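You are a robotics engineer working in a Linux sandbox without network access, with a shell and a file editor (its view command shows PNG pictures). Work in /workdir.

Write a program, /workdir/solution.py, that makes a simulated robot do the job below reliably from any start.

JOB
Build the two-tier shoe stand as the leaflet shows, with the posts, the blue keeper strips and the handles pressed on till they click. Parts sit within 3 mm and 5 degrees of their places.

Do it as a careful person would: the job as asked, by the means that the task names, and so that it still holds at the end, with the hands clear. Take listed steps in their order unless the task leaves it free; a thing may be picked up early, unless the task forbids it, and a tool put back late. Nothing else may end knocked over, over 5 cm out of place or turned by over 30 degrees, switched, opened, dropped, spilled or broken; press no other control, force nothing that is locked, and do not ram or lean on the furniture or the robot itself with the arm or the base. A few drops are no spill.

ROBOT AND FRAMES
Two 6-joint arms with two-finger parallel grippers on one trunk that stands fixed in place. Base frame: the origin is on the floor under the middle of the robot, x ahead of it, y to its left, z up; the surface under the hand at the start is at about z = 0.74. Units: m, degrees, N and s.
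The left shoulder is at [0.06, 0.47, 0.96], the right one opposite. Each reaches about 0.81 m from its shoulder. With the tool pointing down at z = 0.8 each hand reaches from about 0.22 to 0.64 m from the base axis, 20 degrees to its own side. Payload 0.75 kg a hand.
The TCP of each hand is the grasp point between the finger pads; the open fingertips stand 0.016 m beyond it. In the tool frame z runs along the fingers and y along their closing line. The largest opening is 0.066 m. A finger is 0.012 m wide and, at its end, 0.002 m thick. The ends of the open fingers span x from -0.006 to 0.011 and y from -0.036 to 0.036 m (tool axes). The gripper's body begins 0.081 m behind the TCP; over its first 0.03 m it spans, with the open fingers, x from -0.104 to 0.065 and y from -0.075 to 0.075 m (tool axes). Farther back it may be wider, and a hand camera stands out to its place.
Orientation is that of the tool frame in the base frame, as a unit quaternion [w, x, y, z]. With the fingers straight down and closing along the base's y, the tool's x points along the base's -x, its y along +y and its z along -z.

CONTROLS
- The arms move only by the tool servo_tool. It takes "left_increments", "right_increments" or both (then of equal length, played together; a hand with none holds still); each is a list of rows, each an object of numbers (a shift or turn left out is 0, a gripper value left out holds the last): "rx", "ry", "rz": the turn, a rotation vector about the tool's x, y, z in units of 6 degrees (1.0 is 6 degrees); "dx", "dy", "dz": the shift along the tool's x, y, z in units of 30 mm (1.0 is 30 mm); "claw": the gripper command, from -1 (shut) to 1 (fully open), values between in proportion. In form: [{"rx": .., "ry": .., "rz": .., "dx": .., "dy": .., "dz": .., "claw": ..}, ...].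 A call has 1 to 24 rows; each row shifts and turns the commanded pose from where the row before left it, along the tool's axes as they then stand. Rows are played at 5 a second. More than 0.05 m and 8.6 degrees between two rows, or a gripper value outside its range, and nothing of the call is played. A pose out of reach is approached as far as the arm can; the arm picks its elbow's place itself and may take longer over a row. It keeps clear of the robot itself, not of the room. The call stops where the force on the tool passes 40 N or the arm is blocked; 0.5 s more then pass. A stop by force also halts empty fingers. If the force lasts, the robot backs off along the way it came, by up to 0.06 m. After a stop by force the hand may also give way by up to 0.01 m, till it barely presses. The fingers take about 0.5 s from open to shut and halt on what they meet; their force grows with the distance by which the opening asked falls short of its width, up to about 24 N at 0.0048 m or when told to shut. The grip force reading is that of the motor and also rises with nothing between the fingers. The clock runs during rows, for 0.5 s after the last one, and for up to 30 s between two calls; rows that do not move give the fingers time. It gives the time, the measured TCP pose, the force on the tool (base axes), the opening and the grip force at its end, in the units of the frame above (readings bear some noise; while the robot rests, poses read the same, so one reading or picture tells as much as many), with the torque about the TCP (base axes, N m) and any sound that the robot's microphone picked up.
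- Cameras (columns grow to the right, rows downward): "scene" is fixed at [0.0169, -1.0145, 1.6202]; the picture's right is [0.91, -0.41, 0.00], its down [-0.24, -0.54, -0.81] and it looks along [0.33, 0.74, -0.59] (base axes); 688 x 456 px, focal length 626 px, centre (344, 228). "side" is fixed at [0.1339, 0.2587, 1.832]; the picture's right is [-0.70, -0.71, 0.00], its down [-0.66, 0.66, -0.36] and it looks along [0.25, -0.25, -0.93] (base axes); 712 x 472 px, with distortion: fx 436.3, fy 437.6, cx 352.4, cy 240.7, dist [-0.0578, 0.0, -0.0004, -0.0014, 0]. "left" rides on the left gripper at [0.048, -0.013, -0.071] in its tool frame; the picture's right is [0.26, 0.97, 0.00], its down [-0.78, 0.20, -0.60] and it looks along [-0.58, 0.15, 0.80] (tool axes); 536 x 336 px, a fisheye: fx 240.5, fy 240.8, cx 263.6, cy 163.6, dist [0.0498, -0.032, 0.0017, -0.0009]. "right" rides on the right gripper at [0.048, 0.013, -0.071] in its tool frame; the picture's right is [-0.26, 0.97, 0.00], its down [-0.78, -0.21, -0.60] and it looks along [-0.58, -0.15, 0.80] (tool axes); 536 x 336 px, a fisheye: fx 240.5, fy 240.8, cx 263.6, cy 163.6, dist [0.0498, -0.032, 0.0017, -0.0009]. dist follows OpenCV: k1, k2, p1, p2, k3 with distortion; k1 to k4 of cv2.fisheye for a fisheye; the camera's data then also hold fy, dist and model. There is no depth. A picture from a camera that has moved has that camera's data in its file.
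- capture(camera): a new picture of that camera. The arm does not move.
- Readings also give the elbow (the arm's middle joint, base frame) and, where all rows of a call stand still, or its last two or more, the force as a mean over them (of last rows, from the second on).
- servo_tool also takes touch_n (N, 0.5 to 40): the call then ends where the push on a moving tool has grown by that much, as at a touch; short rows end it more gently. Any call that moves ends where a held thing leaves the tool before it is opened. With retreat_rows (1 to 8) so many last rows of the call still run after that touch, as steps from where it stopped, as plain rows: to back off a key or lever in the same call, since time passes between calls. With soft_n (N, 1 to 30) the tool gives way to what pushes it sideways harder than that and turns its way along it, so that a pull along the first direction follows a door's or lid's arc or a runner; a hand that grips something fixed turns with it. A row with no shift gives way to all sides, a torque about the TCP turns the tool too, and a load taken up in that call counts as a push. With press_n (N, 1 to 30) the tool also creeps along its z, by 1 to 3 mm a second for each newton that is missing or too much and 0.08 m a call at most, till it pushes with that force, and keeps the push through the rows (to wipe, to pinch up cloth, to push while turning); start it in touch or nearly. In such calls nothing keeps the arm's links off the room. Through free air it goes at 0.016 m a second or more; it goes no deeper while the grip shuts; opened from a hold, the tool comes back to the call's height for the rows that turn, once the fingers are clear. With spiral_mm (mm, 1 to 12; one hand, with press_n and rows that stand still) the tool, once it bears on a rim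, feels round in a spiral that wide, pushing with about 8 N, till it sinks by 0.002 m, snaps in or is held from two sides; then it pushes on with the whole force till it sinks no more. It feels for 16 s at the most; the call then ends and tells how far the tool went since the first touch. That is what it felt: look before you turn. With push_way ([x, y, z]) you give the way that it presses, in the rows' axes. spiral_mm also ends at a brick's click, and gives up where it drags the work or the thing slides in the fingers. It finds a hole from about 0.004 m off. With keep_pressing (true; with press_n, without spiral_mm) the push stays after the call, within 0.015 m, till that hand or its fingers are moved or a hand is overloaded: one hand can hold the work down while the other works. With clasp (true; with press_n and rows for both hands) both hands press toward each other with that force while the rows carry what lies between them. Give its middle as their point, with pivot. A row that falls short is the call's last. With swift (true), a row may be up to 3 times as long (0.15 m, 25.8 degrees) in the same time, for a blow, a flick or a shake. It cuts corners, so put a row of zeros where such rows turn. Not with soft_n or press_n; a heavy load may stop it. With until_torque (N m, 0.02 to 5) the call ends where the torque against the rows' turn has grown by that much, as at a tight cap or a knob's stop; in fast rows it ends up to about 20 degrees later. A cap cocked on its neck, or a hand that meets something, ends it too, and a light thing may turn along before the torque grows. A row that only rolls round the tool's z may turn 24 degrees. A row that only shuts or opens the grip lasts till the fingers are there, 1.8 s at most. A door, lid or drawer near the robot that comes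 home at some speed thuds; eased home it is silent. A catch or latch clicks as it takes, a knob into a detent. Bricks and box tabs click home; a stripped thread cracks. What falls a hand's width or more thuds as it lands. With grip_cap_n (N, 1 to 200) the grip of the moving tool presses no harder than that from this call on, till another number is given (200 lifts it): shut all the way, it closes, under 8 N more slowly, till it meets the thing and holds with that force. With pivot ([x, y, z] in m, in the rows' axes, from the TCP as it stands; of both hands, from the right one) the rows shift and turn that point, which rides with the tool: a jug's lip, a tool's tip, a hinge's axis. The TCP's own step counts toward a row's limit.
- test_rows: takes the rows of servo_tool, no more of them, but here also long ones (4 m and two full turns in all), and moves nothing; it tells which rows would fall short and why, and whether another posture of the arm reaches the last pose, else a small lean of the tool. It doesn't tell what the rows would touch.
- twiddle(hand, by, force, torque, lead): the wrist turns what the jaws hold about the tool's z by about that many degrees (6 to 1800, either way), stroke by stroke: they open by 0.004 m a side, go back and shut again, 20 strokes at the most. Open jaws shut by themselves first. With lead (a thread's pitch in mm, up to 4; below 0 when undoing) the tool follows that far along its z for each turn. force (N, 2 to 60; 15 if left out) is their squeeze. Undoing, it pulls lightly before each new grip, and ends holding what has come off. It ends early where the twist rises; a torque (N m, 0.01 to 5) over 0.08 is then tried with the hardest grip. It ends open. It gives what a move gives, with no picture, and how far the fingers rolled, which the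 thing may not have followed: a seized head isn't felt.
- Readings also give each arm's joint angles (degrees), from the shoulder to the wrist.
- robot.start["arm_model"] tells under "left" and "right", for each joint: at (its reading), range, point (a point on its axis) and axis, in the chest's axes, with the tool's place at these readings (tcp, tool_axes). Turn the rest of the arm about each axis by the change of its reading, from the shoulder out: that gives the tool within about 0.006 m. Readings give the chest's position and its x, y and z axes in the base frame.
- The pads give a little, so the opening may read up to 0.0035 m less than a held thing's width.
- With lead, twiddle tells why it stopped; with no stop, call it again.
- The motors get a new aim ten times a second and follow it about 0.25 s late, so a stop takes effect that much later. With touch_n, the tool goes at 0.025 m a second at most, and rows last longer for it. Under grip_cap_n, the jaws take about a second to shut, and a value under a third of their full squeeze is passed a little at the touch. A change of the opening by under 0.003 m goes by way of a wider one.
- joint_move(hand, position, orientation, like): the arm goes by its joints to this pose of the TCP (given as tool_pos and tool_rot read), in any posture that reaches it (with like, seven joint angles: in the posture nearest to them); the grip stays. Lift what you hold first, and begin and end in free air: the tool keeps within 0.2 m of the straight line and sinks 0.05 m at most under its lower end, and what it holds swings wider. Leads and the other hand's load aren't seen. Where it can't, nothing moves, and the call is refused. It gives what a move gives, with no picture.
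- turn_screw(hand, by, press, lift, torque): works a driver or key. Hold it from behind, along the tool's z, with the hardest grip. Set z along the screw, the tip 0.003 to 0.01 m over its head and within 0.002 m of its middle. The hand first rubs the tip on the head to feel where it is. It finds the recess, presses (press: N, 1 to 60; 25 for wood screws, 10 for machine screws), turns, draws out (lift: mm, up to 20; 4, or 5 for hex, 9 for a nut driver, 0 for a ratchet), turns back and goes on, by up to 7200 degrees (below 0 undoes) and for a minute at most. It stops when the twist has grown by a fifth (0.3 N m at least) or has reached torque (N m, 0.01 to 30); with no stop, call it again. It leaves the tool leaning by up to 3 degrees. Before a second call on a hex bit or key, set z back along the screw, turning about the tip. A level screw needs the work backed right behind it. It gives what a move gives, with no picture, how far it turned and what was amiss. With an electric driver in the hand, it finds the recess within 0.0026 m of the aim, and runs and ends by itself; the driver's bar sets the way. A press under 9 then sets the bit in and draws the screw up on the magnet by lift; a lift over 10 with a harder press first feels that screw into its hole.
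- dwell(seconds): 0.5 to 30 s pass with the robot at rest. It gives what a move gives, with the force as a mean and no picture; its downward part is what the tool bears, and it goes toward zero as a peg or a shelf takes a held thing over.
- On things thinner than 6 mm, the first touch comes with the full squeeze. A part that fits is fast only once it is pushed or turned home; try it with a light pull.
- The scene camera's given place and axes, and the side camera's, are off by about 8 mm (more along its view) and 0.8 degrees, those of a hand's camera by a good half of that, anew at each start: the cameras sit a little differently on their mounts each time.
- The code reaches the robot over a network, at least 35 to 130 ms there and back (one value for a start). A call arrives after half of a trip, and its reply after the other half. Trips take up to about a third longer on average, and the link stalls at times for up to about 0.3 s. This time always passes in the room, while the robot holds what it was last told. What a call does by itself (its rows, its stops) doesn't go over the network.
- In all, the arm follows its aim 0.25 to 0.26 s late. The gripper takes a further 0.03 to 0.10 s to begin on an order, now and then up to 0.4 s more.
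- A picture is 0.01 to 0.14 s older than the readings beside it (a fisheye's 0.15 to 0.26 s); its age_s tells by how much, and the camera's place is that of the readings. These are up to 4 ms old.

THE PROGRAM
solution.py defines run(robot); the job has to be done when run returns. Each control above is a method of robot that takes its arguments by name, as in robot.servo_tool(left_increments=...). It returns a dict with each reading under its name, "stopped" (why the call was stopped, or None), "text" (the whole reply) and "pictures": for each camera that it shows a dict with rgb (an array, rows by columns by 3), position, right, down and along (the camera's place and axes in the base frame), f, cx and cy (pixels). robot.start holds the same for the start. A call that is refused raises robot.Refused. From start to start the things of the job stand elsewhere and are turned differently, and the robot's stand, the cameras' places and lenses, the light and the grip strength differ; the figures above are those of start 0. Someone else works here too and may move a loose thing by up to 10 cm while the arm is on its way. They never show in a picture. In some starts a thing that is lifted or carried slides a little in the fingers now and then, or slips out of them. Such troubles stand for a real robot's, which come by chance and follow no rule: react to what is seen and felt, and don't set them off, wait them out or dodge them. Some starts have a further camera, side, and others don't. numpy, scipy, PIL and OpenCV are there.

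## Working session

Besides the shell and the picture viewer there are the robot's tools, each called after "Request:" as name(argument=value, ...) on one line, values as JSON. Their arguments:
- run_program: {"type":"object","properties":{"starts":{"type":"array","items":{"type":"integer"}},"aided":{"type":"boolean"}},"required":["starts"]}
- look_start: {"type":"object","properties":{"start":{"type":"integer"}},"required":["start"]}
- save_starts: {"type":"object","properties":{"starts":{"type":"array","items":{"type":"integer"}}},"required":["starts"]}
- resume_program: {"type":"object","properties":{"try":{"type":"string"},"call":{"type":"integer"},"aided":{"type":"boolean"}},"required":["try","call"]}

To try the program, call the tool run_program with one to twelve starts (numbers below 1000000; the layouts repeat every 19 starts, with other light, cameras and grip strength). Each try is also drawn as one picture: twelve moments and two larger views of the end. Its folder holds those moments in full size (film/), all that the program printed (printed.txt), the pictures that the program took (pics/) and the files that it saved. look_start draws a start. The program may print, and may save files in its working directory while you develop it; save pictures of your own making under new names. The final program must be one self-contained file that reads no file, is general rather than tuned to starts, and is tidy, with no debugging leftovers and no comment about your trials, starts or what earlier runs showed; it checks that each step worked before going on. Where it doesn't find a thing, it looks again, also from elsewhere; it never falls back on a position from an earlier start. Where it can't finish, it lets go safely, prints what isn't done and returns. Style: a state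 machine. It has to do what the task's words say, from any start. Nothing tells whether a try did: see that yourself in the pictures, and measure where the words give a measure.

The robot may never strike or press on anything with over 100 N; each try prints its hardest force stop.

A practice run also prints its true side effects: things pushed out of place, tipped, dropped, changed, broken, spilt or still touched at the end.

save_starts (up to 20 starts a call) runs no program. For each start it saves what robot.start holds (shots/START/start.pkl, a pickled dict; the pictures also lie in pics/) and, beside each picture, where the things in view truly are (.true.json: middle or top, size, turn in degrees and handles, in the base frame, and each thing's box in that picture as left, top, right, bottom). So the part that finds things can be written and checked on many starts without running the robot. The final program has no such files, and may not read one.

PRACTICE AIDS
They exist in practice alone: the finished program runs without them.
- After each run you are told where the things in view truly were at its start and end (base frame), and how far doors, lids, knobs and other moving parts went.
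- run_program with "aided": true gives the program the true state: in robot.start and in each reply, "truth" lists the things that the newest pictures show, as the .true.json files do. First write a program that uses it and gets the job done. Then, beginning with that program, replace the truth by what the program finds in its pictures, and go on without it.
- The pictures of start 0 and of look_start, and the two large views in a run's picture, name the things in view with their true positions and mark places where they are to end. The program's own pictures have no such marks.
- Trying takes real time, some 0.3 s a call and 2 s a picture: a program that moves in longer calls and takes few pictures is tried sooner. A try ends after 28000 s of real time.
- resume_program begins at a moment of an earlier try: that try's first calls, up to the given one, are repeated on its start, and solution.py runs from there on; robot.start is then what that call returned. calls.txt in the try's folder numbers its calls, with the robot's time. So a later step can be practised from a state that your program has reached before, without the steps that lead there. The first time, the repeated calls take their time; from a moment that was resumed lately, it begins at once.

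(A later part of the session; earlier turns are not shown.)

```bash
cd /workdir && sed -n 1,420p solution.py
```

```text
"""Builds the two-tier shoe stand with two arms and their hand cameras.

The hands survey the table, calibrate themselves on the base frame, and find the parts by fitting drawings of them
to the pictures. Then the state machine (Job, at the end) takes the leaflet's parts in their order:

    choose > clear_the_way > plan > pick > (hand_over) > carry > watch > align > insert > press > release

Grips are checked by their width, places by sight and clicks by ear. A step that fails leads by way of recover and
look_again to a new plan, and after too many failures to finish, which reports what isn't done.
"""
import contextlib
import itertools
import re

import cv2
import numpy as np
from scipy.ndimage import map_coordinates
from scipy.spatial import cKDTree
from scipy.spatial.transform import Rotation

TABLE = 0.74
X, Y, Z = np.eye(3)
MM = 0.001
DEG = np.pi / 180
RANDOM = np.random.default_rng(0)


# ------------------------------------------------------------------ geometry

def turn(vector):
    """Rotation matrix of a rotation vector."""
    return cv2.Rodrigues(np.asarray(vector, float))[0]


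def turn_vector(rot):
    return Rotation.from_matrix(rot).as_rotvec()


def pose(position=(0, 0, 0), rot=None):
    result = np.eye(4)
    result[:3, 3] = position
    if rot is not None:
        result[:3, :3] = rot
    return result


def flat_pose(x, y, yaw, z=TABLE):
    return pose((x, y, z), turn(Z * yaw))


def scattered(count, millimetres, degrees):
    """Random poses with these spreads along and about the axes."""
    poses = np.tile(pose(), (count, 1, 1))
    poses[:, :3, 3] = RANDOM.normal(size=(count, 3)) * millimetres * MM
    poses[:, :3, :3] = Rotation.from_euler("xyz", RANDOM.normal(size=(count, 3)) * degrees * DEG).as_matrix()
    return poses


def yaw_of(T):
    return np.arctan2(T[1, 0], T[0, 0])


def inverse(T):
    return np.linalg.inv(T)


def apply(T, points):
    return np.asarray(points) @ T[:3, :3].T + T[:3, 3]


def apply_each(poses, points):
    """The same points carried by each pose of an array."""
    return points @ np.swapaxes(poses[..., :3, :3], -1, -2) + poses[..., None, :3, 3]


def shifted(T, shift):
    return pose(shift) @ T


def nudged(T, step):
    """T shifted by step[:3] and turned about its own origin by step[3:]."""
    return pose(T[:3, 3] + step[:3], turn(step[3:]) @ T[:3, :3])


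def difference(A, B):
    """The step that nudges B onto A."""
    rotation = turn_vector(A[..., :3, :3] @ np.swapaxes(B[..., :3, :3], -1, -2))
    return np.concatenate([A[..., :3, 3] - B[..., :3, 3], rotation], axis=-1)


def norm(v):
    return np.sqrt(np.sum(np.square(v), axis=-1))


def unit(v):
    return v / np.maximum(norm(v), 1e-12)[..., None]


def skew(v):
    return np.array([[0, -v[2], v[1]], [v[2], 0, -v[0]], [-v[1], v[0], 0]])


def spaced(a, b, step):
    """Points about one step apart between a and b, the ends left out."""
    a, b = np.asarray(a, float), np.asarray(b, float)
    count = max(1, int(round(norm(b - a) / step)))
    return a + np.outer((np.arange(count) + 0.5) / count, b - a)


def thinned(points, step):
    """One of the points from each cube of that size."""
    return points[np.unique(np.round(points / step), axis=0, return_index=True)[1]]


# ------------------------------------------------------------- part drawings

CONTOUR, CREASE, HOLE = range(3)
FILLET = 0.8 * MM


class Shape:
    """A solid made of boxes and cylinders, with the edges that a camera sees of it."""

    def __init__(self, name, colour, boxes=(), cylinders=(), tube=None, holes=(), step=2.5 * MM, rim_points=12):
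        self.name, self.colour, self.step, self.rim_points = name, colour, step, rim_points
        self.boxes = np.array([np.sort(box, axis=0) for box in boxes], float).reshape(-1, 2, 3)
        rounds = list(cylinders)
        if tube is not None:
            rounds += [(a, b, tube[1]) for a, b in zip(tube[0], tube[0][1:])]
        self.starts = np.array([c[0] for c in rounds], float).reshape(-1, 3)
        self.ends = np.array([c[1] for c in rounds], float).reshape(-1, 3)
        self.radii = np.array([c[2] for c in rounds], float)
        self.lengths = norm(self.ends - self.starts)
        self.axes = unit(self.ends - self.starts)
        self.edges = self._sharp_edges(len(cylinders), holes)
        spine = [np.r_[p, axis, r] for a, b, axis, r in zip(self.starts, self.ends, self.axes, self.radii)
                 for p in spaced(a, b, step)]
        self.spine = np.array(spine).reshape(-1, 7)
        skin = np.vstack([self.edges[:, :3]] + [p[:3] + self._ring(p[3:6], p[6]) * p[6] for p in self.spine])
        self.skin = thinned(skin, 3 * MM)
        self.hull = thinned(skin, 12 * MM)
        lattice = np.array(list(itertools.product(*map(np.arange, skin.min(0) + 3 * MM, skin.max(0), [4 * MM] * 3))))
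        self.flesh = lattice[self.contains(lattice)]
        self.filling = thinned(np.vstack([self.skin, self.flesh]), 4 * MM)

    def contains(self, points):
        points = points[:, None]
        in_box = ((points > self.boxes[:, 0]) & (points < self.boxes[:, 1])).all(2).any(1)
        along = ((points - self.starts) * self.axes).sum(2)
        across = norm(points - self.starts - along[..., None] * self.axes)
        return in_box | ((along > 0) & (along < self.lengths) & (across < self.radii)).any(1)

    def _ring(self, axis, radius):
        u = unit(np.cross(axis, X if abs(axis[0]) < 0.9 else Y))
        angles = np.linspace(0, 2 * np.pi, max(self.rim_points, int(3 * np.pi * radius / self.step)), endpoint=False)
        return np.outer(np.cos(angles), u) + np.outer(np.sin(angles), np.cross(axis, u))

    def _sharp_edges(self, capped, holes):
        """Rows of a point, the normals of the two faces that meet there, and a flag for a hole's rim."""
        rows = []
        for box in self.boxes:
            for axis, s, t in itertools.product(range(3), (0, 1), (0, 1)):
                i, j = (axis + 1) % 3, (axis + 2) % 3
                a, b = box.copy()
                a[i] = b[i] = box[s, i]
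                a[j] = b[j] = box[t, j]
                faces = np.r_[np.eye(3)[i] * (2 * s - 1), np.eye(3)[j] * (2 * t - 1)]
                rows += [np.r_[p, faces, 0] for p in spaced(a, b, self.step)]
        for k in range(capped):
            for centre, sign in ((self.starts[k], -1), (self.ends[k], 1)):
                rows += [np.r_[centre + out * self.radii[k], self.axes[k] * sign, out, 0]
                         for out in self._ring(self.axes[k], self.radii[k])]
        rows = np.array(rows)
        aside = (rows[:, 3:6] - rows[:, 6:9]) * 0.2 * MM
        rows = list(rows[~self.contains(rows[:, :3] + aside) & ~self.contains(rows[:, :3] - aside)])
        for centre, axis, radius in holes:
            rows += [np.r_[centre + out * radius, axis, -out, 1] for out in self._ring(axis, radius)]
        return np.array(rows)

    def outline(self, eye):
        """Edge points that face the eye, their tangents, their outward ways and their kinds."""
        point, first, second, hole = np.split(self.edges, (3, 6, 9), axis=1)
        sight = unit(eye - point)
        front = np.c_[(first * sight).sum(1), (second * sight).sum(1)]
        hole = hole[:, 0] > 0
        kind = np.where(hole, HOLE, np.where(front.min(1) <= 0, CONTOUR, CREASE))
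        keep = np.where(hole, front[:, 0] > 0.3, np.where(kind == CONTOUR, front.max(1) > 0, front.min(1) > 0.2))
        tangent, bisector = np.cross(first, second), unit(first + second)
        grazed = unit(np.cross(tangent, sight))
        grazed *= np.sign((grazed * bisector).sum(1, keepdims=True))
        normal = np.where((kind == CONTOUR)[:, None], grazed, bisector)
        point = point + (normal - first - second) * FILLET * ~hole[:, None]
        centre, axis, radius = np.split(self.spine, (3, 6), axis=1)
        away = eye - centre
        away -= (away * axis).sum(1, keepdims=True) * axis
        cosine = np.minimum(radius / np.maximum(norm(away), 1e-9)[:, None], 1)
        side = np.cross(axis, unit(away)) * np.sqrt(1 - cosine ** 2)
        out = np.vstack([unit(away) * cosine + side, unit(away) * cosine - side])
        return (np.vstack([point[keep], np.tile(centre, (2, 1)) + out * np.tile(radius, (2, 1))]),
                np.vstack([tangent[keep], axis, axis]),
                np.vstack([normal[keep], out]),
                np.r_[kind[keep], np.full(len(out), CONTOUR)])

    def depth(self, eye, rays):
        """How far each ray from the eye runs before it meets the solid."""
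        result = np.full(len(rays), np.inf)
        with np.errstate(divide="ignore", invalid="ignore"):
            if len(self.boxes):
                enter, leave = 0.0, np.inf
                for k in range(3):
                    a, b = ((self.boxes[:, s, k] - eye[k]) / rays[:, k, None] for s in (0, 1))
                    enter, leave = np.maximum(enter, np.minimum(a, b)), np.minimum(leave, np.maximum(a, b))
                result = np.where(enter < leave, enter, np.inf).min(1)
            if len(self.radii):
                height = ((eye - self.starts) * self.axes).sum(1)
                offset = eye - self.starts - height[:, None] * self.axes
                slope = rays @ self.axes.T
                a, b = 1 - slope ** 2, rays @ offset.T
                root = np.sqrt(b * b - a * (norm(offset) ** 2 - self.radii ** 2))
                low, high = -height / slope, (self.lengths - height) / slope
                enter = np.maximum(np.maximum((-b - root) / a, np.minimum(low, high)), 0)
                leave = np.minimum((-b + root) / a, np.maximum(low, high))
                result = np.minimum(result, np.where(enter < leave, enter, np.inf).min(1))
        return result


# ---------------------------------------------- the kit (dimensions in mm)

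HALF_DEPTH, HALF_WIDTH = 90, 155  # from the stand's middle to the posts
POCKETS, PINS, ENDS = (-54, -18, 18, 54), (-36, 36), (-HALF_DEPTH, HALF_DEPTH)
POCKET_FLOOR, BAR_TOP, RING_TOP, PIN_TOP = 10, 20.7, 26, 28
LOWER_TIER = 10.3
POST_FOOT, POST_SHOULDER, POST_TOP = 18, 139, 183.2
UPPER_TIER = LOWER_TIER + RING_TOP - POST_FOOT + POST_SHOULDER
ROD_RADIUS, ROD_END = 5, 162
STRIP_TOP = 12.6


def mm(*values):
    return np.array(values, float) * MM


def upright(x, y, low, high, radius):
    return mm(x, y, low), mm(x, y, high), radius * MM


def side_bar(y, z, outward):
    """Boxes and cylinders of a bar whose pockets are walled on the outward side."""
    def box(x0, x1, y0, y1, z0, z1):
        return mm((x0, y + outward * y0, z + z0), (x1, y + outward * y1, z + z1))

    cuts = [-82] + [x + side for x in POCKETS for side in (-5.7, 5.7)] + [82]
    boxes = [box(-82, 82, -12, 12, 1, POCKET_FLOOR), box(-82, 82, 8, 12, POCKET_FLOOR, BAR_TOP)]
    boxes += [box(a, b, -12, 8, POCKET_FLOOR, BAR_TOP) for a, b in zip(cuts[::2], cuts[1::2])]
    pins = [upright(x, y, z + BAR_TOP, z + PIN_TOP, 2.7) for x in PINS]
    return boxes, pins + [upright(x, y, z / 2, z + RING_TOP, 11.8) for x in ENDS]


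def base_frame():
    left, right = (side_bar(side * HALF_WIDTH, LOWER_TIER, side) for side in (1, -1))
    rails = [mm((x - 5.9, -HALF_WIDTH, 12), (x + 5.9, HALF_WIDTH, 22)) for x in ENDS]
    return left[0] + right[0] + rails, left[1] + right[1]


def rod_rack():
    cuts = [-125] + [31 * (k - 3.5) + side for k in range(8) for side in (-5.5, 5.5)] + [125]
    spans = [(-125, 125, 0, 12)] + [(a, b, 12, 18) for a, b in zip(cuts[::2], cuts[1::2])]
    rails = [mm((a, y - 12, low), (b, y + 12, high)) for a, b, low, high in spans for y in (-102, 102)]
    return rails + [mm((-10, -102, 0), (10, 102, 8))]


def arch(angle):
    return mm(HALF_DEPTH * np.cos(angle), 0, 29.5 + 62.4 * np.sin(angle))


FRAME = Shape("base frame", "grey", *base_frame(), step=3 * MM)
BAR = Shape("side bar", "grey", *side_bar(0, 0, 1))
ROD = Shape("rod", "steel", cylinders=[(mm(-ROD_END, 0, 0), mm(ROD_END, 0, 0), ROD_RADIUS * MM)],
            step=3 * MM, rim_points=40)
STRIP = Shape("keeper strip", "blue", [mm((-69, -12, 0), (69, 12, STRIP_TOP))],
              holes=[(mm(x, 0, STRIP_TOP), Z, 3.1 * MM) for x in PINS])
POST = Shape("post", "grey", cylinders=[upright(0, 0, 0, POST_FOOT, 5.9), upright(0, 0, POST_FOOT, POST_SHOULDER, 8.7),
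                                        upright(0, 0, POST_SHOULDER, POST_TOP, 5.9)])
HANDLE = Shape("handle", "grey", cylinders=[upright(x, 0, 0, 27, 11.6) for x in ENDS],
               tube=([arch(angle) for angle in np.linspace(0, np.pi, 21)], 7.7 * MM))
HOLDERS = [Shape("post holder", "wood", [mm((-110, -25, 0), (110, 25, 26))], step=3 * MM),
           Shape("rod rack", "wood", rod_rack(), step=4 * MM)]


# -------------------------------------------------------------------- vision

BLUENESS = {"wood": -0.28, "table": 0.0, "steel": 0.14, "grey": 0.26, "blue": 0.8}
COLOURS = list(BLUENESS)
HALO = 0.2  # pixels by which blur may widen or narrow a whole contour


class Part:
    """A thing of known shape at an estimated pose T."""

    def __init__(self, shape, T):
        self.shape, self.T = shape, T


def ramp(value, start, end):
    return np.clip((value - start) / (end - start), 0, 1)


def sample(image, pixels, outside=0.0):
    """Bilinear samples of an image at an array of (column, row) places."""
    flat = np.asarray(pixels, np.float32).reshape(-1, 2)
    padded = np.zeros((len(flat) // 1024 + 1, 1024, 2), np.float32)
    padded.reshape(-1, 2)[:len(flat)] = flat
    values = cv2.remap(image, padded, None, cv2.INTER_LINEAR, borderValue=(outside,) * 3)
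    return values.reshape(-1, *image.shape[2:])[:len(flat)].reshape(pixels.shape[:-1] + image.shape[2:])


class View:
    """A picture with its lens, its estimated camera pose T and its colour maps."""

    def __init__(self, picture, table_colour=None, joints=None):
        self.joints = joints
        self.focal = np.array([picture["f"], picture["fy"]])
        self.centre = np.array([picture["cx"], picture["cy"]])
        self.dist = np.array(picture["dist"])
        axes = np.array([picture["right"], picture["down"], picture["along"]]).T
        self.T = pose(picture["position"], Rotation.from_matrix(axes).as_matrix())
        self.raw = np.asarray(picture["rgb"], np.float32)
        self.balance(self._commonest_colour() if table_colour is None else table_colour)

    def balance(self, table_colour):
        """Scales the colours so that the table is white, and makes the maps."""
        rgb = self.raw / np.float32(table_colour)
        pixels = cv2.blur(rgb, (5, 5))[::4, ::4].reshape(-1, 3)
        white = pixels[(np.ptp(pixels, axis=1) < 0.04) & (pixels[:, 1] > 0.55), 1]
        self.table_colour = table_colour
        self.rgb = rgb / np.float32(np.percentile(white, 60) if len(white) > 200 else 1)
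        soft = cv2.GaussianBlur(self.rgb, (0, 0), 0.8) + 0.02
        self.light = soft.mean(2)
        self.blueness = np.log(2 * soft[..., 2] / (soft[..., 0] + soft[..., 1]))
        self.redness = np.log(soft[..., 0] / soft[..., 1])
        self.greenness = -self.redness - 0.4 * self.blueness
        self.black = self._black_things()
        self.usable = 1 - cv2.dilate(self.black, np.ones((3, 3), np.uint8)).astype(np.float32)

    def _commonest_colour(self):
        """The colour of the work table: the least blue of the large pale areas."""
        pixels = cv2.blur(self.raw, (5, 5))[::4, ::4].reshape(-1, 3) + 1
        blueness = np.log(2 * pixels[:, 2] / (pixels[:, 0] + pixels[:, 1]))
        pale = (abs(np.log(pixels[:, 0] / pixels[:, 1])) < 0.22) & (abs(blueness) < 0.3)
        pale &= pixels[:, 1] > 0.6 * np.percentile(pixels[:, 1], 90)
        grid = np.arange(-0.3, 0.3, 0.005)
        counts = (abs(blueness[pale] - grid[:, None]) < 0.015).sum(1)
        first = np.argmax(counts > 0.3 * counts.max())
        peak = grid[first + np.argmax(counts[first:first + 7])]
        return np.median(pixels[pale & (abs(blueness - peak) < 0.02)], axis=0)

    def _black_things(self):
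        """Mask of the grippers and the lens's rim."""
        dark = (self.light < 0.2) | ((self.light < 0.36) & (self.blueness < 0.23) & (self.blueness > -0.2))
        dark = cv2.morphologyEx(dark.astype(np.uint8), cv2.MORPH_OPEN, np.ones((3, 3), np.uint8))
        _, labels, stats, _ = cv2.connectedComponentsWithStats(dark)
        large = stats[:, cv2.CC_STAT_AREA] > 600
        large[0] = False
        return cv2.morphologyEx(large[labels].astype(np.uint8), cv2.MORPH_CLOSE, np.ones((5, 5), np.uint8))

    def likeness(self, colour):
        """How much each pixel looks like a material, from 0 to 1."""
        b, r = self.blueness, self.redness
        if colour == "blue":
            return ramp(b, 0.38, 0.52)
        if colour == "wood":
            return ramp(b, -0.1, -0.18) * ramp(r, 0.35, 0.25)
        if colour == "steel":
            return ramp(b - r, 0.08, 0.17) * ramp(b, 0.32, 0.25) * ramp(self.greenness - 0.15 * b, 0, 0.025)
        return ramp(b, 0.12, 0.19) * ramp(b, 0.55, 0.42) * ramp(self.greenness * self.light, 0.05, 0.03)

    def project(self, points, T=None):
        T = self.T if T is None else T
        local = (points - T[:3, 3]) @ T[:3, :3]
        radius = np.maximum(norm(local[..., :2]), 1e-9)
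        angle = np.minimum(np.arctan2(radius, local[..., 2]), 1.45)
        k, s = self.dist, angle * angle
        scale = angle * (1 + s * (k[0] + s * (k[1] + s * (k[2] + s * k[3])))) / radius
        return local[..., :2] * scale[..., None] * self.focal + self.centre

    def cover(self, parts):
        """Mask of the pixels that the parts fill."""
        mask = np.zeros(self.light.shape, np.uint8)
        for part in parts:
            points = apply(part.T, part.shape.filling)
            radii = self.focal[0] * 2.8 * MM / np.maximum(norm(points - self.T[:3, 3]), 0.02)
            for pixel, radius in zip(self.project(points).round().astype(int).tolist(), radii):
                cv2.circle(mask, pixel, int(radius + 0.5), 1, -1)
        return cv2.morphologyEx(mask, cv2.MORPH_CLOSE, np.ones((3, 3), np.uint8))

    def first_hits(self, points, parts):
        """Along the sight lines to the points: distance and colour of the first part met."""
        eye = self.T[:3, 3]
        rays = unit(points - eye)
        depth, colour = np.full(len(rays), np.inf), np.full(len(rays), COLOURS.index("table"))
        for part in parts:
            hit = part.shape.depth(apply(inverse(part.T), eye), rays @ part.T[:3, :3])
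            colour[hit < depth] = COLOURS.index(part.shape.colour)
            depth = np.minimum(depth, hit)
        return depth, colour


class Edges:
    """The edges of one part that one view should show, and where the picture has them."""

    def __init__(self, view, part, scene):
        self.view, self.part = view, part
        eye = view.T[:3, 3]
        point, tangent, out, kind = part.shape.outline(apply(inverse(part.T), eye))
        keep = sample(view.usable, view.project(apply(part.T, point))) > 0.5
        point, tangent, out, kind = point[keep], tangent[keep], out[keep], kind[keep]
        beside = apply(part.T, point + out * 0.5 * MM)
        depth, behind = view.first_hits(beside, scene)
        keep = depth > norm(beside - eye) - 1 * MM
        self.point, self.kind = point[keep], kind[keep]
```

```bash
cd /workdir && sed -n 420,860p solution.py
```

```text
        self.point, self.kind = point[keep], kind[keep]
        contrast = BLUENESS[part.shape.colour] - np.array(list(BLUENESS.values()))[behind[keep]]
        self.polarity = np.where(self.kind == CONTOUR, np.sign(contrast), 0)
        self.sureness = np.where((self.polarity != 0) | (self.kind == HOLE), 1, 0.4)

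        self.seen = view.project(apply(part.T, self.point))
        onward = view.project(apply(part.T, self.point + tangent[keep] * part.shape.step / 25)) - self.seen
        self.along, self.size = unit(onward), np.minimum(25 * norm(onward) / 1.5, 1)
        outward = view.project(apply(part.T, self.point + out[keep] * 0.1 * MM)) - self.seen
        across = self.along[:, ::-1] * (1, -1)
        self.across = across * np.where((across * outward).sum(1) < 0, -1, 1)[:, None]

    def steps(self, reach):
        """Across each edge point, pixel by pixel: how steep the picture is, and whether that can be this edge."""
        view, colour = self.view, self.part.shape.colour
        line = self.seen[:, None] + np.arange(-reach - 3, reach + 4)[:, None] * self.across[:, None]
        rgb = sum(sample(view.rgb, line + k * self.along[:, None]) for k in (-1.2, 0, 1.2)) / 3
        clear = sample(view.usable, line) > 0.9
        clear = clear[:, :-6] & clear[:, 3:-3] & clear[:, 6:]
        own, polarity = BLUENESS[colour], self.polarity[:, None]
        self.expected = clear[:, reach] & (self.polarity != 0)
        inside = sample(view.blueness, line - 0.5 * self.across[:, None])
        inside = np.where(abs(inside[:, :-6] - own) < abs(inside[:, 2:-4] - own), inside[:, :-6], inside[:, 2:-4])
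        matches = abs(inside - own) < 0.03 + 0.35 * abs(own)
        if matches[:, reach].sum() > 10:
            own = np.median(inside[:, reach][matches[:, reach]])
        signal = rgb @ (0.5, 0.5, -np.exp(-0.75 * own)) * polarity / abs(1 - np.exp(-own))
        if colour == "steel":
            signal = np.where(polarity < 0, rgb @ (1.7, -5, 1.7), signal)
            green = sample(view.greenness, line - 0.5 * self.across[:, None]) > np.where(polarity < 0, 0.04, 0.025)
            matches = (green[:, :-6] | green[:, 2:-4]) & (inside > 0.05) & (inside < 0.3)
        signal = np.where(polarity, signal, 2 * rgb.mean(2))
        slope = (2 * (signal[:, 3:-1] - signal[:, 1:-3]) + signal[:, 4:] - signal[:, :-4]) / 3
        slope = np.where(polarity, slope, abs(slope))
        left, middle, right = slope[:, :-2], slope[:, 1:-1], slope[:, 2:]
        valid = (middle >= left) & (middle > right) & (middle > 0.12) & clear & (matches | (polarity == 0))
        between = np.clip(0.5 * (right - left) / np.maximum(2 * middle - left - right, 1e-6), -0.5, 0.5)
        return np.arange(-reach, reach + 1) + between, valid * np.minimum(middle, 0.5)

    def appeal(self, reach, blur):
        """Across each edge point, pixel by pixel: how strong a fitting step lies about there."""
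        offsets, strengths = self.steps(reach)
        nearness = np.exp(-((offsets[:, None] - np.arange(-reach, reach + 1)[:, None]) / blur) ** 2)
        return np.float32((strengths[:, None] * nearness).max(2) * (self.size * self.sureness)[:, None])

    def search(self, reaches):
        """Looks across each edge point, up to its reach in pixels either way, for the step that belongs to it."""
        self.reaches = reaches
        offsets, strengths = self.steps(int(np.ceil(reaches.max())))
        stretch = offsets.round() / reaches[:, None]
        strengths = strengths * (abs(stretch) <= 1) * ((self.polarity != 0) | (reaches <= 4))[:, None]
        best = np.arange(len(reaches)), (strengths * np.exp(-0.9 * stretch ** 2)).argmax(1)
        self.found = strengths[best] > 0
        self.seen = self.seen + offsets[best][:, None] * self.across
        self.trust = np.minimum(strengths[best] / 0.4, 1) ** 2 * self.sureness

    def misses(self):
        return ((self.view.project(apply(self.part.T, self.point)) - self.seen) * self.across).sum(1)

    def linearised(self):
        """The misses in pixels, and their derivatives by a nudge of the part and of the camera."""
        world = apply(self.part.T, self.point)
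        pixels = self.view.project(world + np.vstack([0 * X, np.eye(3) * 1e-5])[:, None])
        slope = ((pixels[1:] - pixels[0]) * self.across).sum(2).T / 1e-5
        by_part, by_view = (np.c_[slope, np.cross(world - body.T[:3, 3], slope)] for body in (self.part, self.view))
        return ((pixels[0] - self.seen) * self.across).sum(1), by_part, -by_view


class Prior:
    """The belief that a body keeps its present pose, in the room or on a carrier."""

    def __init__(self, body, millimetres, degrees, carrier=None, axes=None):
        self.body, self.carrier = body, carrier
        self.rest = body.T if carrier is None else inverse(carrier.T) @ body.T
        self.spread = np.diag(np.r_[np.ones(3) * millimetres * MM, np.ones(3) * degrees * DEG])
        if axes is not None:
            self.spread = lever(body.T[:3, 3] - axes[:3, 3]) @ np.kron(np.eye(2), axes[:3, :3]) @ self.spread
        self.weight = np.linalg.inv(self.spread @ self.spread.T)

    def pose(self):
        return self.rest if self.carrier is None else self.carrier.T @ self.rest


def lever(arm):
    """Turns a nudge about one origin into the same motion about the origin moved by arm."""
    result = np.eye(6)
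    result[:3, 3:] = -skew(arm)
    return result


def seek(prior, views, scene):
    """Moves a part to the best of many poses that its prior allows, going by its whole outline at once."""
    part = prior.body
    for reach, blur in ((30, 4), (20, 2.5), (16, 1.5)):
        all_edges = [edges for edges in (Edges(view, part, scene) for view in views) if len(edges.point)]
        tables = [(edges.linearised()[1], edges.appeal(reach, blur)) for edges in all_edges]
        best = np.zeros((1, 6))
        for sparseness in (0, 1, 2, 4, 8, 12):
            changes = RANDOM.normal(size=(500, 6)) * RANDOM.random((500, 6)) ** sparseness * (1 + sparseness / 8)
            steps = np.vstack([best, RANDOM.choice(best, 500) + changes @ prior.spread.T])
            strayed = steps + difference(part.T, prior.pose())
            score = -0.25 * ((strayed @ prior.weight) * strayed).sum(1)
            for slopes, appeal in tables:
                score += sample(appeal, np.dstack(np.broadcast_arrays(steps @ slopes.T + reach, range(len(slopes))))).sum(1)
            best = steps[np.argsort(-score)[:25 - 2 * sparseness]]
        part.T = nudged(part.T, best[0])
        if part.shape is ROD and blur < 4:
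            find_ends(part, views, scene)


def find_ends(rod, views, scene):
    """Slides a rod along itself to where the pictures show its ends."""
    start, scores = rod.T, {}
    for shift in range(-12, 13):
        rod.T, scores[shift] = start @ pose(mm(shift, 0, 0)), -0.1 * abs(shift)
        for edges in (Edges(view, rod, scene) for view in views):
            ends = abs(edges.point[:, 0]) > (ROD_END - 1) * MM
            if ends.any():
                within = edges.view.project(apply(rod.T, edges.point[ends] * (0.99, 0.5, 0.5)))
                steel = ramp(sample(edges.view.greenness, within), 0.03, 0.06)
                scores[shift] += np.sum(edges.appeal(2, 1.2)[ends, 2] * steel - 0.06)
    rod.T = start @ pose(mm(max(scores, key=scores.get), 0, 0))


class Fit:
    """Adjusts the poses that have priors until the parts' edges lie on those of the pictures."""

    def __init__(self, pairs, priors, scene=(), reach=14):
        self.bodies = list(dict.fromkeys(prior.body for prior in priors))
        self.priors, self.edges = priors, []
        scene = list(dict.fromkeys([part for _, part in pairs] + list(scene)))
        doubt = np.linalg.inv(self._beliefs()[0])
        for narrowing in (2.5, 1.5, 0.8, 0.4, 0.2, 0.0):
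            self.edges = [Edges(view, part, scene) for view, part in pairs]
            self.edges = [edges for edges in self.edges if len(edges.point)]
            for edges in self.edges:
                slopes = self._linearised(edges)[1]
                pixels = np.minimum(np.sqrt(((slopes @ doubt) * slopes).sum(1)), reach)
                edges.search(np.maximum(narrowing * pixels, 2))
            for width in (0.6, 0.35, 0.25):
                self._improve(width)
            if all(edges.reaches.max() < 2.5 for edges in self.edges):
                break

    def _slot(self, body):
        start = 6 * self.bodies.index(body)
        return slice(start, start + 6)

    def _linearised(self, edges):
        misses, by_part, by_view = edges.linearised()
        slopes = np.zeros((len(misses), 6 * len(self.bodies)))
        for body, slope in ((edges.part, by_part), (edges.view, by_view)):
            if body in self.bodies:
                slopes[:, self._slot(body)] = slope
        return misses, slopes

    def _beliefs(self):
        """The priors' share of the normal equations."""
        normal = gradient = 0
        for prior in self.priors:
            slope = np.zeros((6, 6 * len(self.bodies)))
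            slope[:, self._slot(prior.body)] = np.eye(6)
            if prior.carrier in self.bodies:
                slope[:, self._slot(prior.carrier)] = -lever(prior.pose()[:3, 3] - prior.carrier.T[:3, 3])
            normal = normal + slope.T @ prior.weight @ slope
            gradient = gradient + slope.T @ prior.weight @ difference(prior.body.T, prior.pose())
        return normal, gradient

    def _improve(self, width):
        normal, gradient = self._beliefs()
        self.evidence = np.zeros_like(normal)
        for edges in self.edges:
            misses, slopes = self._linearised(edges)
            scale = width * edges.reaches
            weight = edges.trust / (1 + (misses / scale) ** 2) ** 2 / (1.5 * scale) ** 2
            halo = weight * (edges.polarity != 0)
            weighted = slopes.T * weight - np.outer(slopes.T @ halo, halo) / (halo.sum() + HALO ** -2)
            gradient += weighted @ misses
            self.evidence += weighted @ slopes
        step = -np.linalg.solve(normal + self.evidence, gradient)
        for body in self.bodies:
            body.T = nudged(body.T, step[self._slot(body)])

    def support(self, *parts):
        """How many of the parts' contour points the pictures confirm, and their share of those in sight."""
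        good = sum(edges.size @ (edges.expected & edges.found & (abs(edges.misses()) < 1))
                   for edges in self.edges if edges.part in parts)
        return int(good), good / max(sum(map(self.in_sight, parts)), 1)

    def in_sight(self, part):
        return sum(edges.size @ edges.expected for edges in self.edges if edges.part is part)

    def merit(self, part):
        """The strength of all the part's confirmed edges, less a fine for those that the pictures lack."""
        return sum(np.sum(np.sqrt(edges.trust) * (abs(edges.misses()) < 0.8) - 0.25)
                   for edges in self.edges if edges.part is part)


# ---------------------------------------------------------------- kinematics

UPPER_ARM, FOREARM, HAND = 0.30585, 0.3, 0.1998
ELBOW_CRANK = 11.227 * DEG
JOINT_LOW = np.array([-110, -60, 31, -115, 15, -168]) * DEG
JOINT_HIGH = np.array([110, 67, 160, 115, 122, 168]) * DEG


def spin(axis, angles):
    """Rotations about one coordinate axis by an array of angles."""
    i, j = (axis + 1) % 3, (axis + 2) % 3
    rot = np.zeros(np.shape(angles) + (3, 3))
    rot[..., axis, axis] = 1
    rot[..., i, i] = rot[..., j, j] = np.cos(angles)
    rot[..., j, i] = np.sin(angles)
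    rot[..., i, j] = -rot[..., j, i]
    return rot


def forward(shoulder, q):
    """Tool poses and elbow places for joint angles; all rolls count anticlockwise."""
    heading = spin(2, q[..., 0])
    elbow = shoulder + UPPER_ARM * (heading @ spin(1, q[..., 1] + ELBOW_CRANK))[..., 2]
    forearm = heading @ spin(1, q[..., 1] + q[..., 2])
    T = np.zeros(q.shape[:-1] + (4, 4))
    T[..., :3, :3] = forearm @ spin(2, q[..., 3]) @ spin(1, q[..., 4]) @ spin(2, q[..., 5])
    T[..., :3, 3] = elbow + FOREARM * forearm[..., 2] + HAND * T[..., :3, 2]
    T[..., 3, 3] = 1
    return T, elbow


def backward(shoulder, T):
    """Joint angles for tool poses; a pose out of reach gives a stretched arm."""
    wrist = T[..., :3, 3] - HAND * T[..., :3, 2] - shoulder
    span = np.clip(norm(wrist), 0.05, UPPER_ARM + FOREARM - 1e-6)
    heading = np.arctan2(wrist[..., 1], wrist[..., 0])
    bend = np.arccos((span ** 2 - UPPER_ARM ** 2 - FOREARM ** 2) / (2 * UPPER_ARM * FOREARM))
    lean = np.arctan2(norm(wrist[..., :2]), wrist[..., 2])
    lean = lean - np.arccos((span ** 2 + UPPER_ARM ** 2 - FOREARM ** 2) / (2 * UPPER_ARM * span))
    rest = np.swapaxes(spin(2, heading) @ spin(1, lean + bend), -1, -2) @ T[..., :3, :3]
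    return np.stack([heading, lean - ELBOW_CRANK, bend + ELBOW_CRANK,
                     np.arctan2(rest[..., 1, 2], rest[..., 0, 2]), np.arccos(np.clip(rest[..., 2, 2], -1, 1)),
                     np.arctan2(rest[..., 2, 1], -rest[..., 2, 0])], axis=-1)


def within_range(q, spare=0):
    return ((q > JOINT_LOW + spare) & (q < JOINT_HIGH - spare)).all(-1)


def jacobian(q):
    """The tool's nudge for each radian of each joint."""
    T = forward(0 * X, q + np.vstack([np.zeros(6), np.eye(6) * 1e-6]))[0]
    rate = (T[1:] - T[0]) / 1e-6
    swirl = rate[:, :3, :3] @ T[0, :3, :3].T
    return np.c_[rate[:, :3, 3], swirl[:, 2, 1], swirl[:, 0, 2], swirl[:, 1, 0]].T


def tool_axes(heading, lean, roll=0.0):
    """The tool pointing down, leant out toward a heading and rolled about itself."""
    return spin(2, heading) @ spin(1, np.pi - lean) @ spin(2, roll)


class ArmModel:
    """Where an arm's tool and camera truly are, given the errors of its joints, its foot and its camera's mount."""

    SPREAD = np.repeat([2 * DEG, 2 * DEG, 3 * MM, 0.6 * DEG, 5 * MM, 0.3 * DEG], 3)

    def __init__(self, shoulder, stated_mount, errors=np.zeros(18)):
        self.shoulder, self.stated_mount = shoulder, stated_mount
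        self.offsets = errors[:6]
        self.foot = self.calibrated_foot = nudged(pose(shoulder), errors[6:12])
        self.mount = nudged(stated_mount, errors[12:])

    def with_errors(self, errors):
        return ArmModel(self.shoulder, self.stated_mount, errors)

    def tool(self, q):
        return self.foot @ forward(0 * X, q + self.offsets)[0]

    def camera(self, q):
        return self.tool(q) @ self.mount

    def joints(self, T):
        return backward(0 * X, inverse(self.foot) @ T) - self.offsets


# --------------------------------------------------------------- calibration

FINGER_EDGES = MM * np.array([[(13.7, 43.9, -8), (8.9, 34.45, 14.5)], [(6.5, 33.13, 15.6), (-1, 33.13, 15.6)],
                              [(-1.3, 33.05, 14), (-14.6, 36.5, -25)]])


class Sightings:
    """What one hand camera has shown of its own open fingers and of the base frame."""

    def __init__(self, model, views):
        self.model, self.lens = model, views[0]
        light = np.median([view.rgb.mean(2) for view in views], axis=0)
        dark = (cv2.resize(light, None, fx=4, fy=4, interpolation=cv2.INTER_CUBIC) < 0.5).astype(np.uint8)
        outside, inside = (cv2.distanceTransform(mask, cv2.DIST_L2, 5) for mask in (1 - dark, dark))
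        self.finger_distance = cv2.GaussianBlur((outside - inside).astype(float), (0, 0), 2.8) / 4
        edge = np.vstack([spaced(a, b, 2 * MM) for a, b in FINGER_EDGES])
        self.finger_points = np.vstack([edge, edge * (1, -1, 1)])
        self.joints, self.cameras, self.weights = np.zeros((0, 6)), np.zeros((0, 4, 4)), np.zeros((0, 6, 6))

    def add(self, view, evidence):
        spread = np.linalg.inv(evidence + np.eye(6)) + np.diag(np.repeat([0.3 * MM, 0.06 * DEG], 3) ** 2)
        self.joints = np.vstack([self.joints, [view.joints]])
        self.cameras = np.vstack([self.cameras, [view.T]])
        self.weights = np.vstack([self.weights, [np.linalg.cholesky(np.linalg.inv(spread)).T]])

    def finger_misses(self, mount):
        pixels = self.lens.project(self.finger_points, mount) * 4 + 1.5
        return map_coordinates(self.finger_distance, pixels.T[::-1], order=1, mode="nearest")

    def rough_errors(self):
        """Errors that shift the camera to where the fingers look about right."""
        shifts = np.array(list(itertools.product(np.arange(-15, 16, 2.5) * MM, repeat=3)))
        costs = [np.minimum(abs(self.finger_misses(shifted(self.model.stated_mount, s))), 8).sum() for s in shifts]
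        return np.r_[np.zeros(12), shifts[np.argmin(costs)], 0 * X]

    def misses(self, errors, correction):
        """Groups of weighted misses: one for each finger point and one for each view."""
        model = self.model.with_errors(errors)
        steps = difference(correction @ self.cameras, model.camera(self.joints))
        return [self.finger_misses(model.mount)[:, None] / 0.7, np.einsum("nij,nj->ni", self.weights, steps)]


def calibrated(all_sightings, frame):
    """The arm models and the frame pose that agree best with the sightings."""
    def unpacked(x):
        return x[3:].reshape(-1, 18) * ArmModel.SPREAD, frame @ flat_pose(*x[:3] * 0.01, z=0)

    def groups(x):
        errors, moved = unpacked(x)
        return [g for seen, e in zip(all_sightings, errors) for g in seen.misses(e, moved @ inverse(frame))]

    def flat(x):
        return np.concatenate([(g * w).ravel() for g, w in zip(groups(x), weights)] + [x[3:]])

    x = np.concatenate([0 * X] + [seen.rough_errors() / ArmModel.SPREAD for seen in all_sightings])
    for width in (300, 30, 10, 4, 4, 4):
        weights = [(1 + (norm(g)[:, None] / width) ** 2) ** -0.5 for g in groups(x)]
        misses = flat(x)
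        slopes = np.array([flat(x + step) - misses for step in np.eye(len(x)) * 1e-4]).T / 1e-4
        x = x - np.linalg.lstsq(slopes, misses, rcond=None)[0]
    errors, moved = unpacked(x)
    return [seen.model.with_errors(e) for seen, e in zip(all_sightings, errors)], moved


# ------------------------------------------------------------- finding parts

CELL = 4 * MM
TABLE_GRID = np.stack(np.meshgrid(np.arange(0.16, 0.84, CELL), np.arange(-0.7, 0.8, CELL), TABLE), axis=-1)[:, :, 0]
IN_REACH = abs(TABLE_GRID[..., 0] - 0.5) < 0.26


def cells(points):
    return (points[..., :2] - TABLE_GRID[0, 0, :2]) / CELL


def cell_numbers(points):
    return np.ravel_multi_index(np.int32(cells(points).round()).T[::-1], TABLE_GRID.shape[:2], mode="clip")


def filling(parts):
    return np.vstack([apply(part.T, part.shape.filling) for part in parts])


def rolled(degrees, axis=X, about=0 * X, height=None):
    """A turn about a point given in mm, which then lies at that height."""
    T = pose(mm(*about), turn(axis * degrees * DEG)) @ pose(-mm(*about))
    return T if height is None else shifted(T, mm(0, 0, height) - mm(*about))


# The ways in which each part may rest, the usual one first: its pose, and the levels (mm) at which to look for it.
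RESTS = {
    FRAME: [(pose(), (17,))],
    STRIP: [(pose(), (6,)), (rolled(90, X, (0, 0, 6), 12), (6, 20))],
    BAR: [(pose(), (8,))],
    HANDLE: [(pose(), (12, 55, 85)), (rolled(90, X, (0, 0, 45), 10), (10,))],
    POST: [(pose(mm(0, 0, 6)), (55, 85, 120, 165)), (rolled(90, Y, (0, 0, 90), 9), (9,))],
    ROD: [(pose(mm(0, 0, 17)), (17,)), (pose(mm(0, 0, 5)), (5,))],
    **{holder: [(pose(), (7,))] for holder in HOLDERS},
}

# Poses of a part that give nearly the same outline.
LOOK_ALIKES = {
    BAR: [rolled(yaw, Z) @ rolled(roll, X, (0, 0, 13)) for roll in (0, 90, 180, 270) for yaw in (0, 180)],
    POST: [pose(), rolled(180, X, (0, 0, 90))],
    STRIP: [rolled(roll, X, (0, 0, STRIP_TOP / 2)) for roll in (0, 90, 180, 270)],
}


# How far (mm, degrees) a part may be from its first estimate, in its level axes.
RESTING_DOUBT = (4, 2, 0.5), (1, 0.5, 1.5)
STRAY_DOUBT = (6, 3, 3), (15, 3, 3)


def best_views(views, part, count):
    """The views that show most of a part from close by; distant ones tell nothing."""
    points = apply(part.T, part.shape.hull)
    distances = [norm(points - view.T[:3, 3]) for view in views]
    sizes = [np.mean(sample(view.usable, view.project(points)) * (far < 0.5) / far ** 2)
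             for view, far in zip(views, distances)]
    return [views[k] for k in np.argsort(sizes)[::-1][:count] if sizes[k] > 0]


def level_axes(part):
    """Axes in the middle of a part, with z upward and x under its longest reach."""
    points = apply(part.T, part.shape.hull)
    way = np.linalg.eigh(np.cov(points[:, :2].T))[1][:, 1]
    return pose(points.mean(0), turn(Z * np.arctan2(way[1], way[0])))


def is_toppled(part):
    """Whether a loose part's middle is higher or lower than in its usual way of resting."""
    middle = part.shape.hull.mean(0)
    return abs(apply(part.T, middle)[2] - TABLE - apply(RESTS[part.shape][0][0], middle)[2]) > 5 * MM


def overlaps(part, others):
    """Whether much of a part lies where another one is; holders don't count."""
    points = apply(part.T, part.shape.hull)
    return any(np.mean(cKDTree(filling([other])).query(points)[0] < 5 * MM) > 0.3
               for other in others if "wood" not in (part.shape.colour, other.shape.colour))


class Verdict:
    """What a fit says of a part: whether it is surely there, or surely not."""

    def __init__(self, fit, part):
        count, share = fit.support(part)
        self.merit = fit.merit(part)
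        partly_hidden = part.shape in (POST, *HOLDERS)
        self.there = count > 60 and share > (0.5 if partly_hidden else 0.6) and self.merit > 0.25 * count
        self.gone = fit.in_sight(part) > 60 and share < 0.4


def refit(part, views, scene, millimetres, degrees):
    """Fits a part near its pose to those of the views that show it best."""
    views = best_views(views, part, 5)
    cameras, prior = [view.T for view in views], Prior(part, millimetres, degrees, axes=level_axes(part))
```

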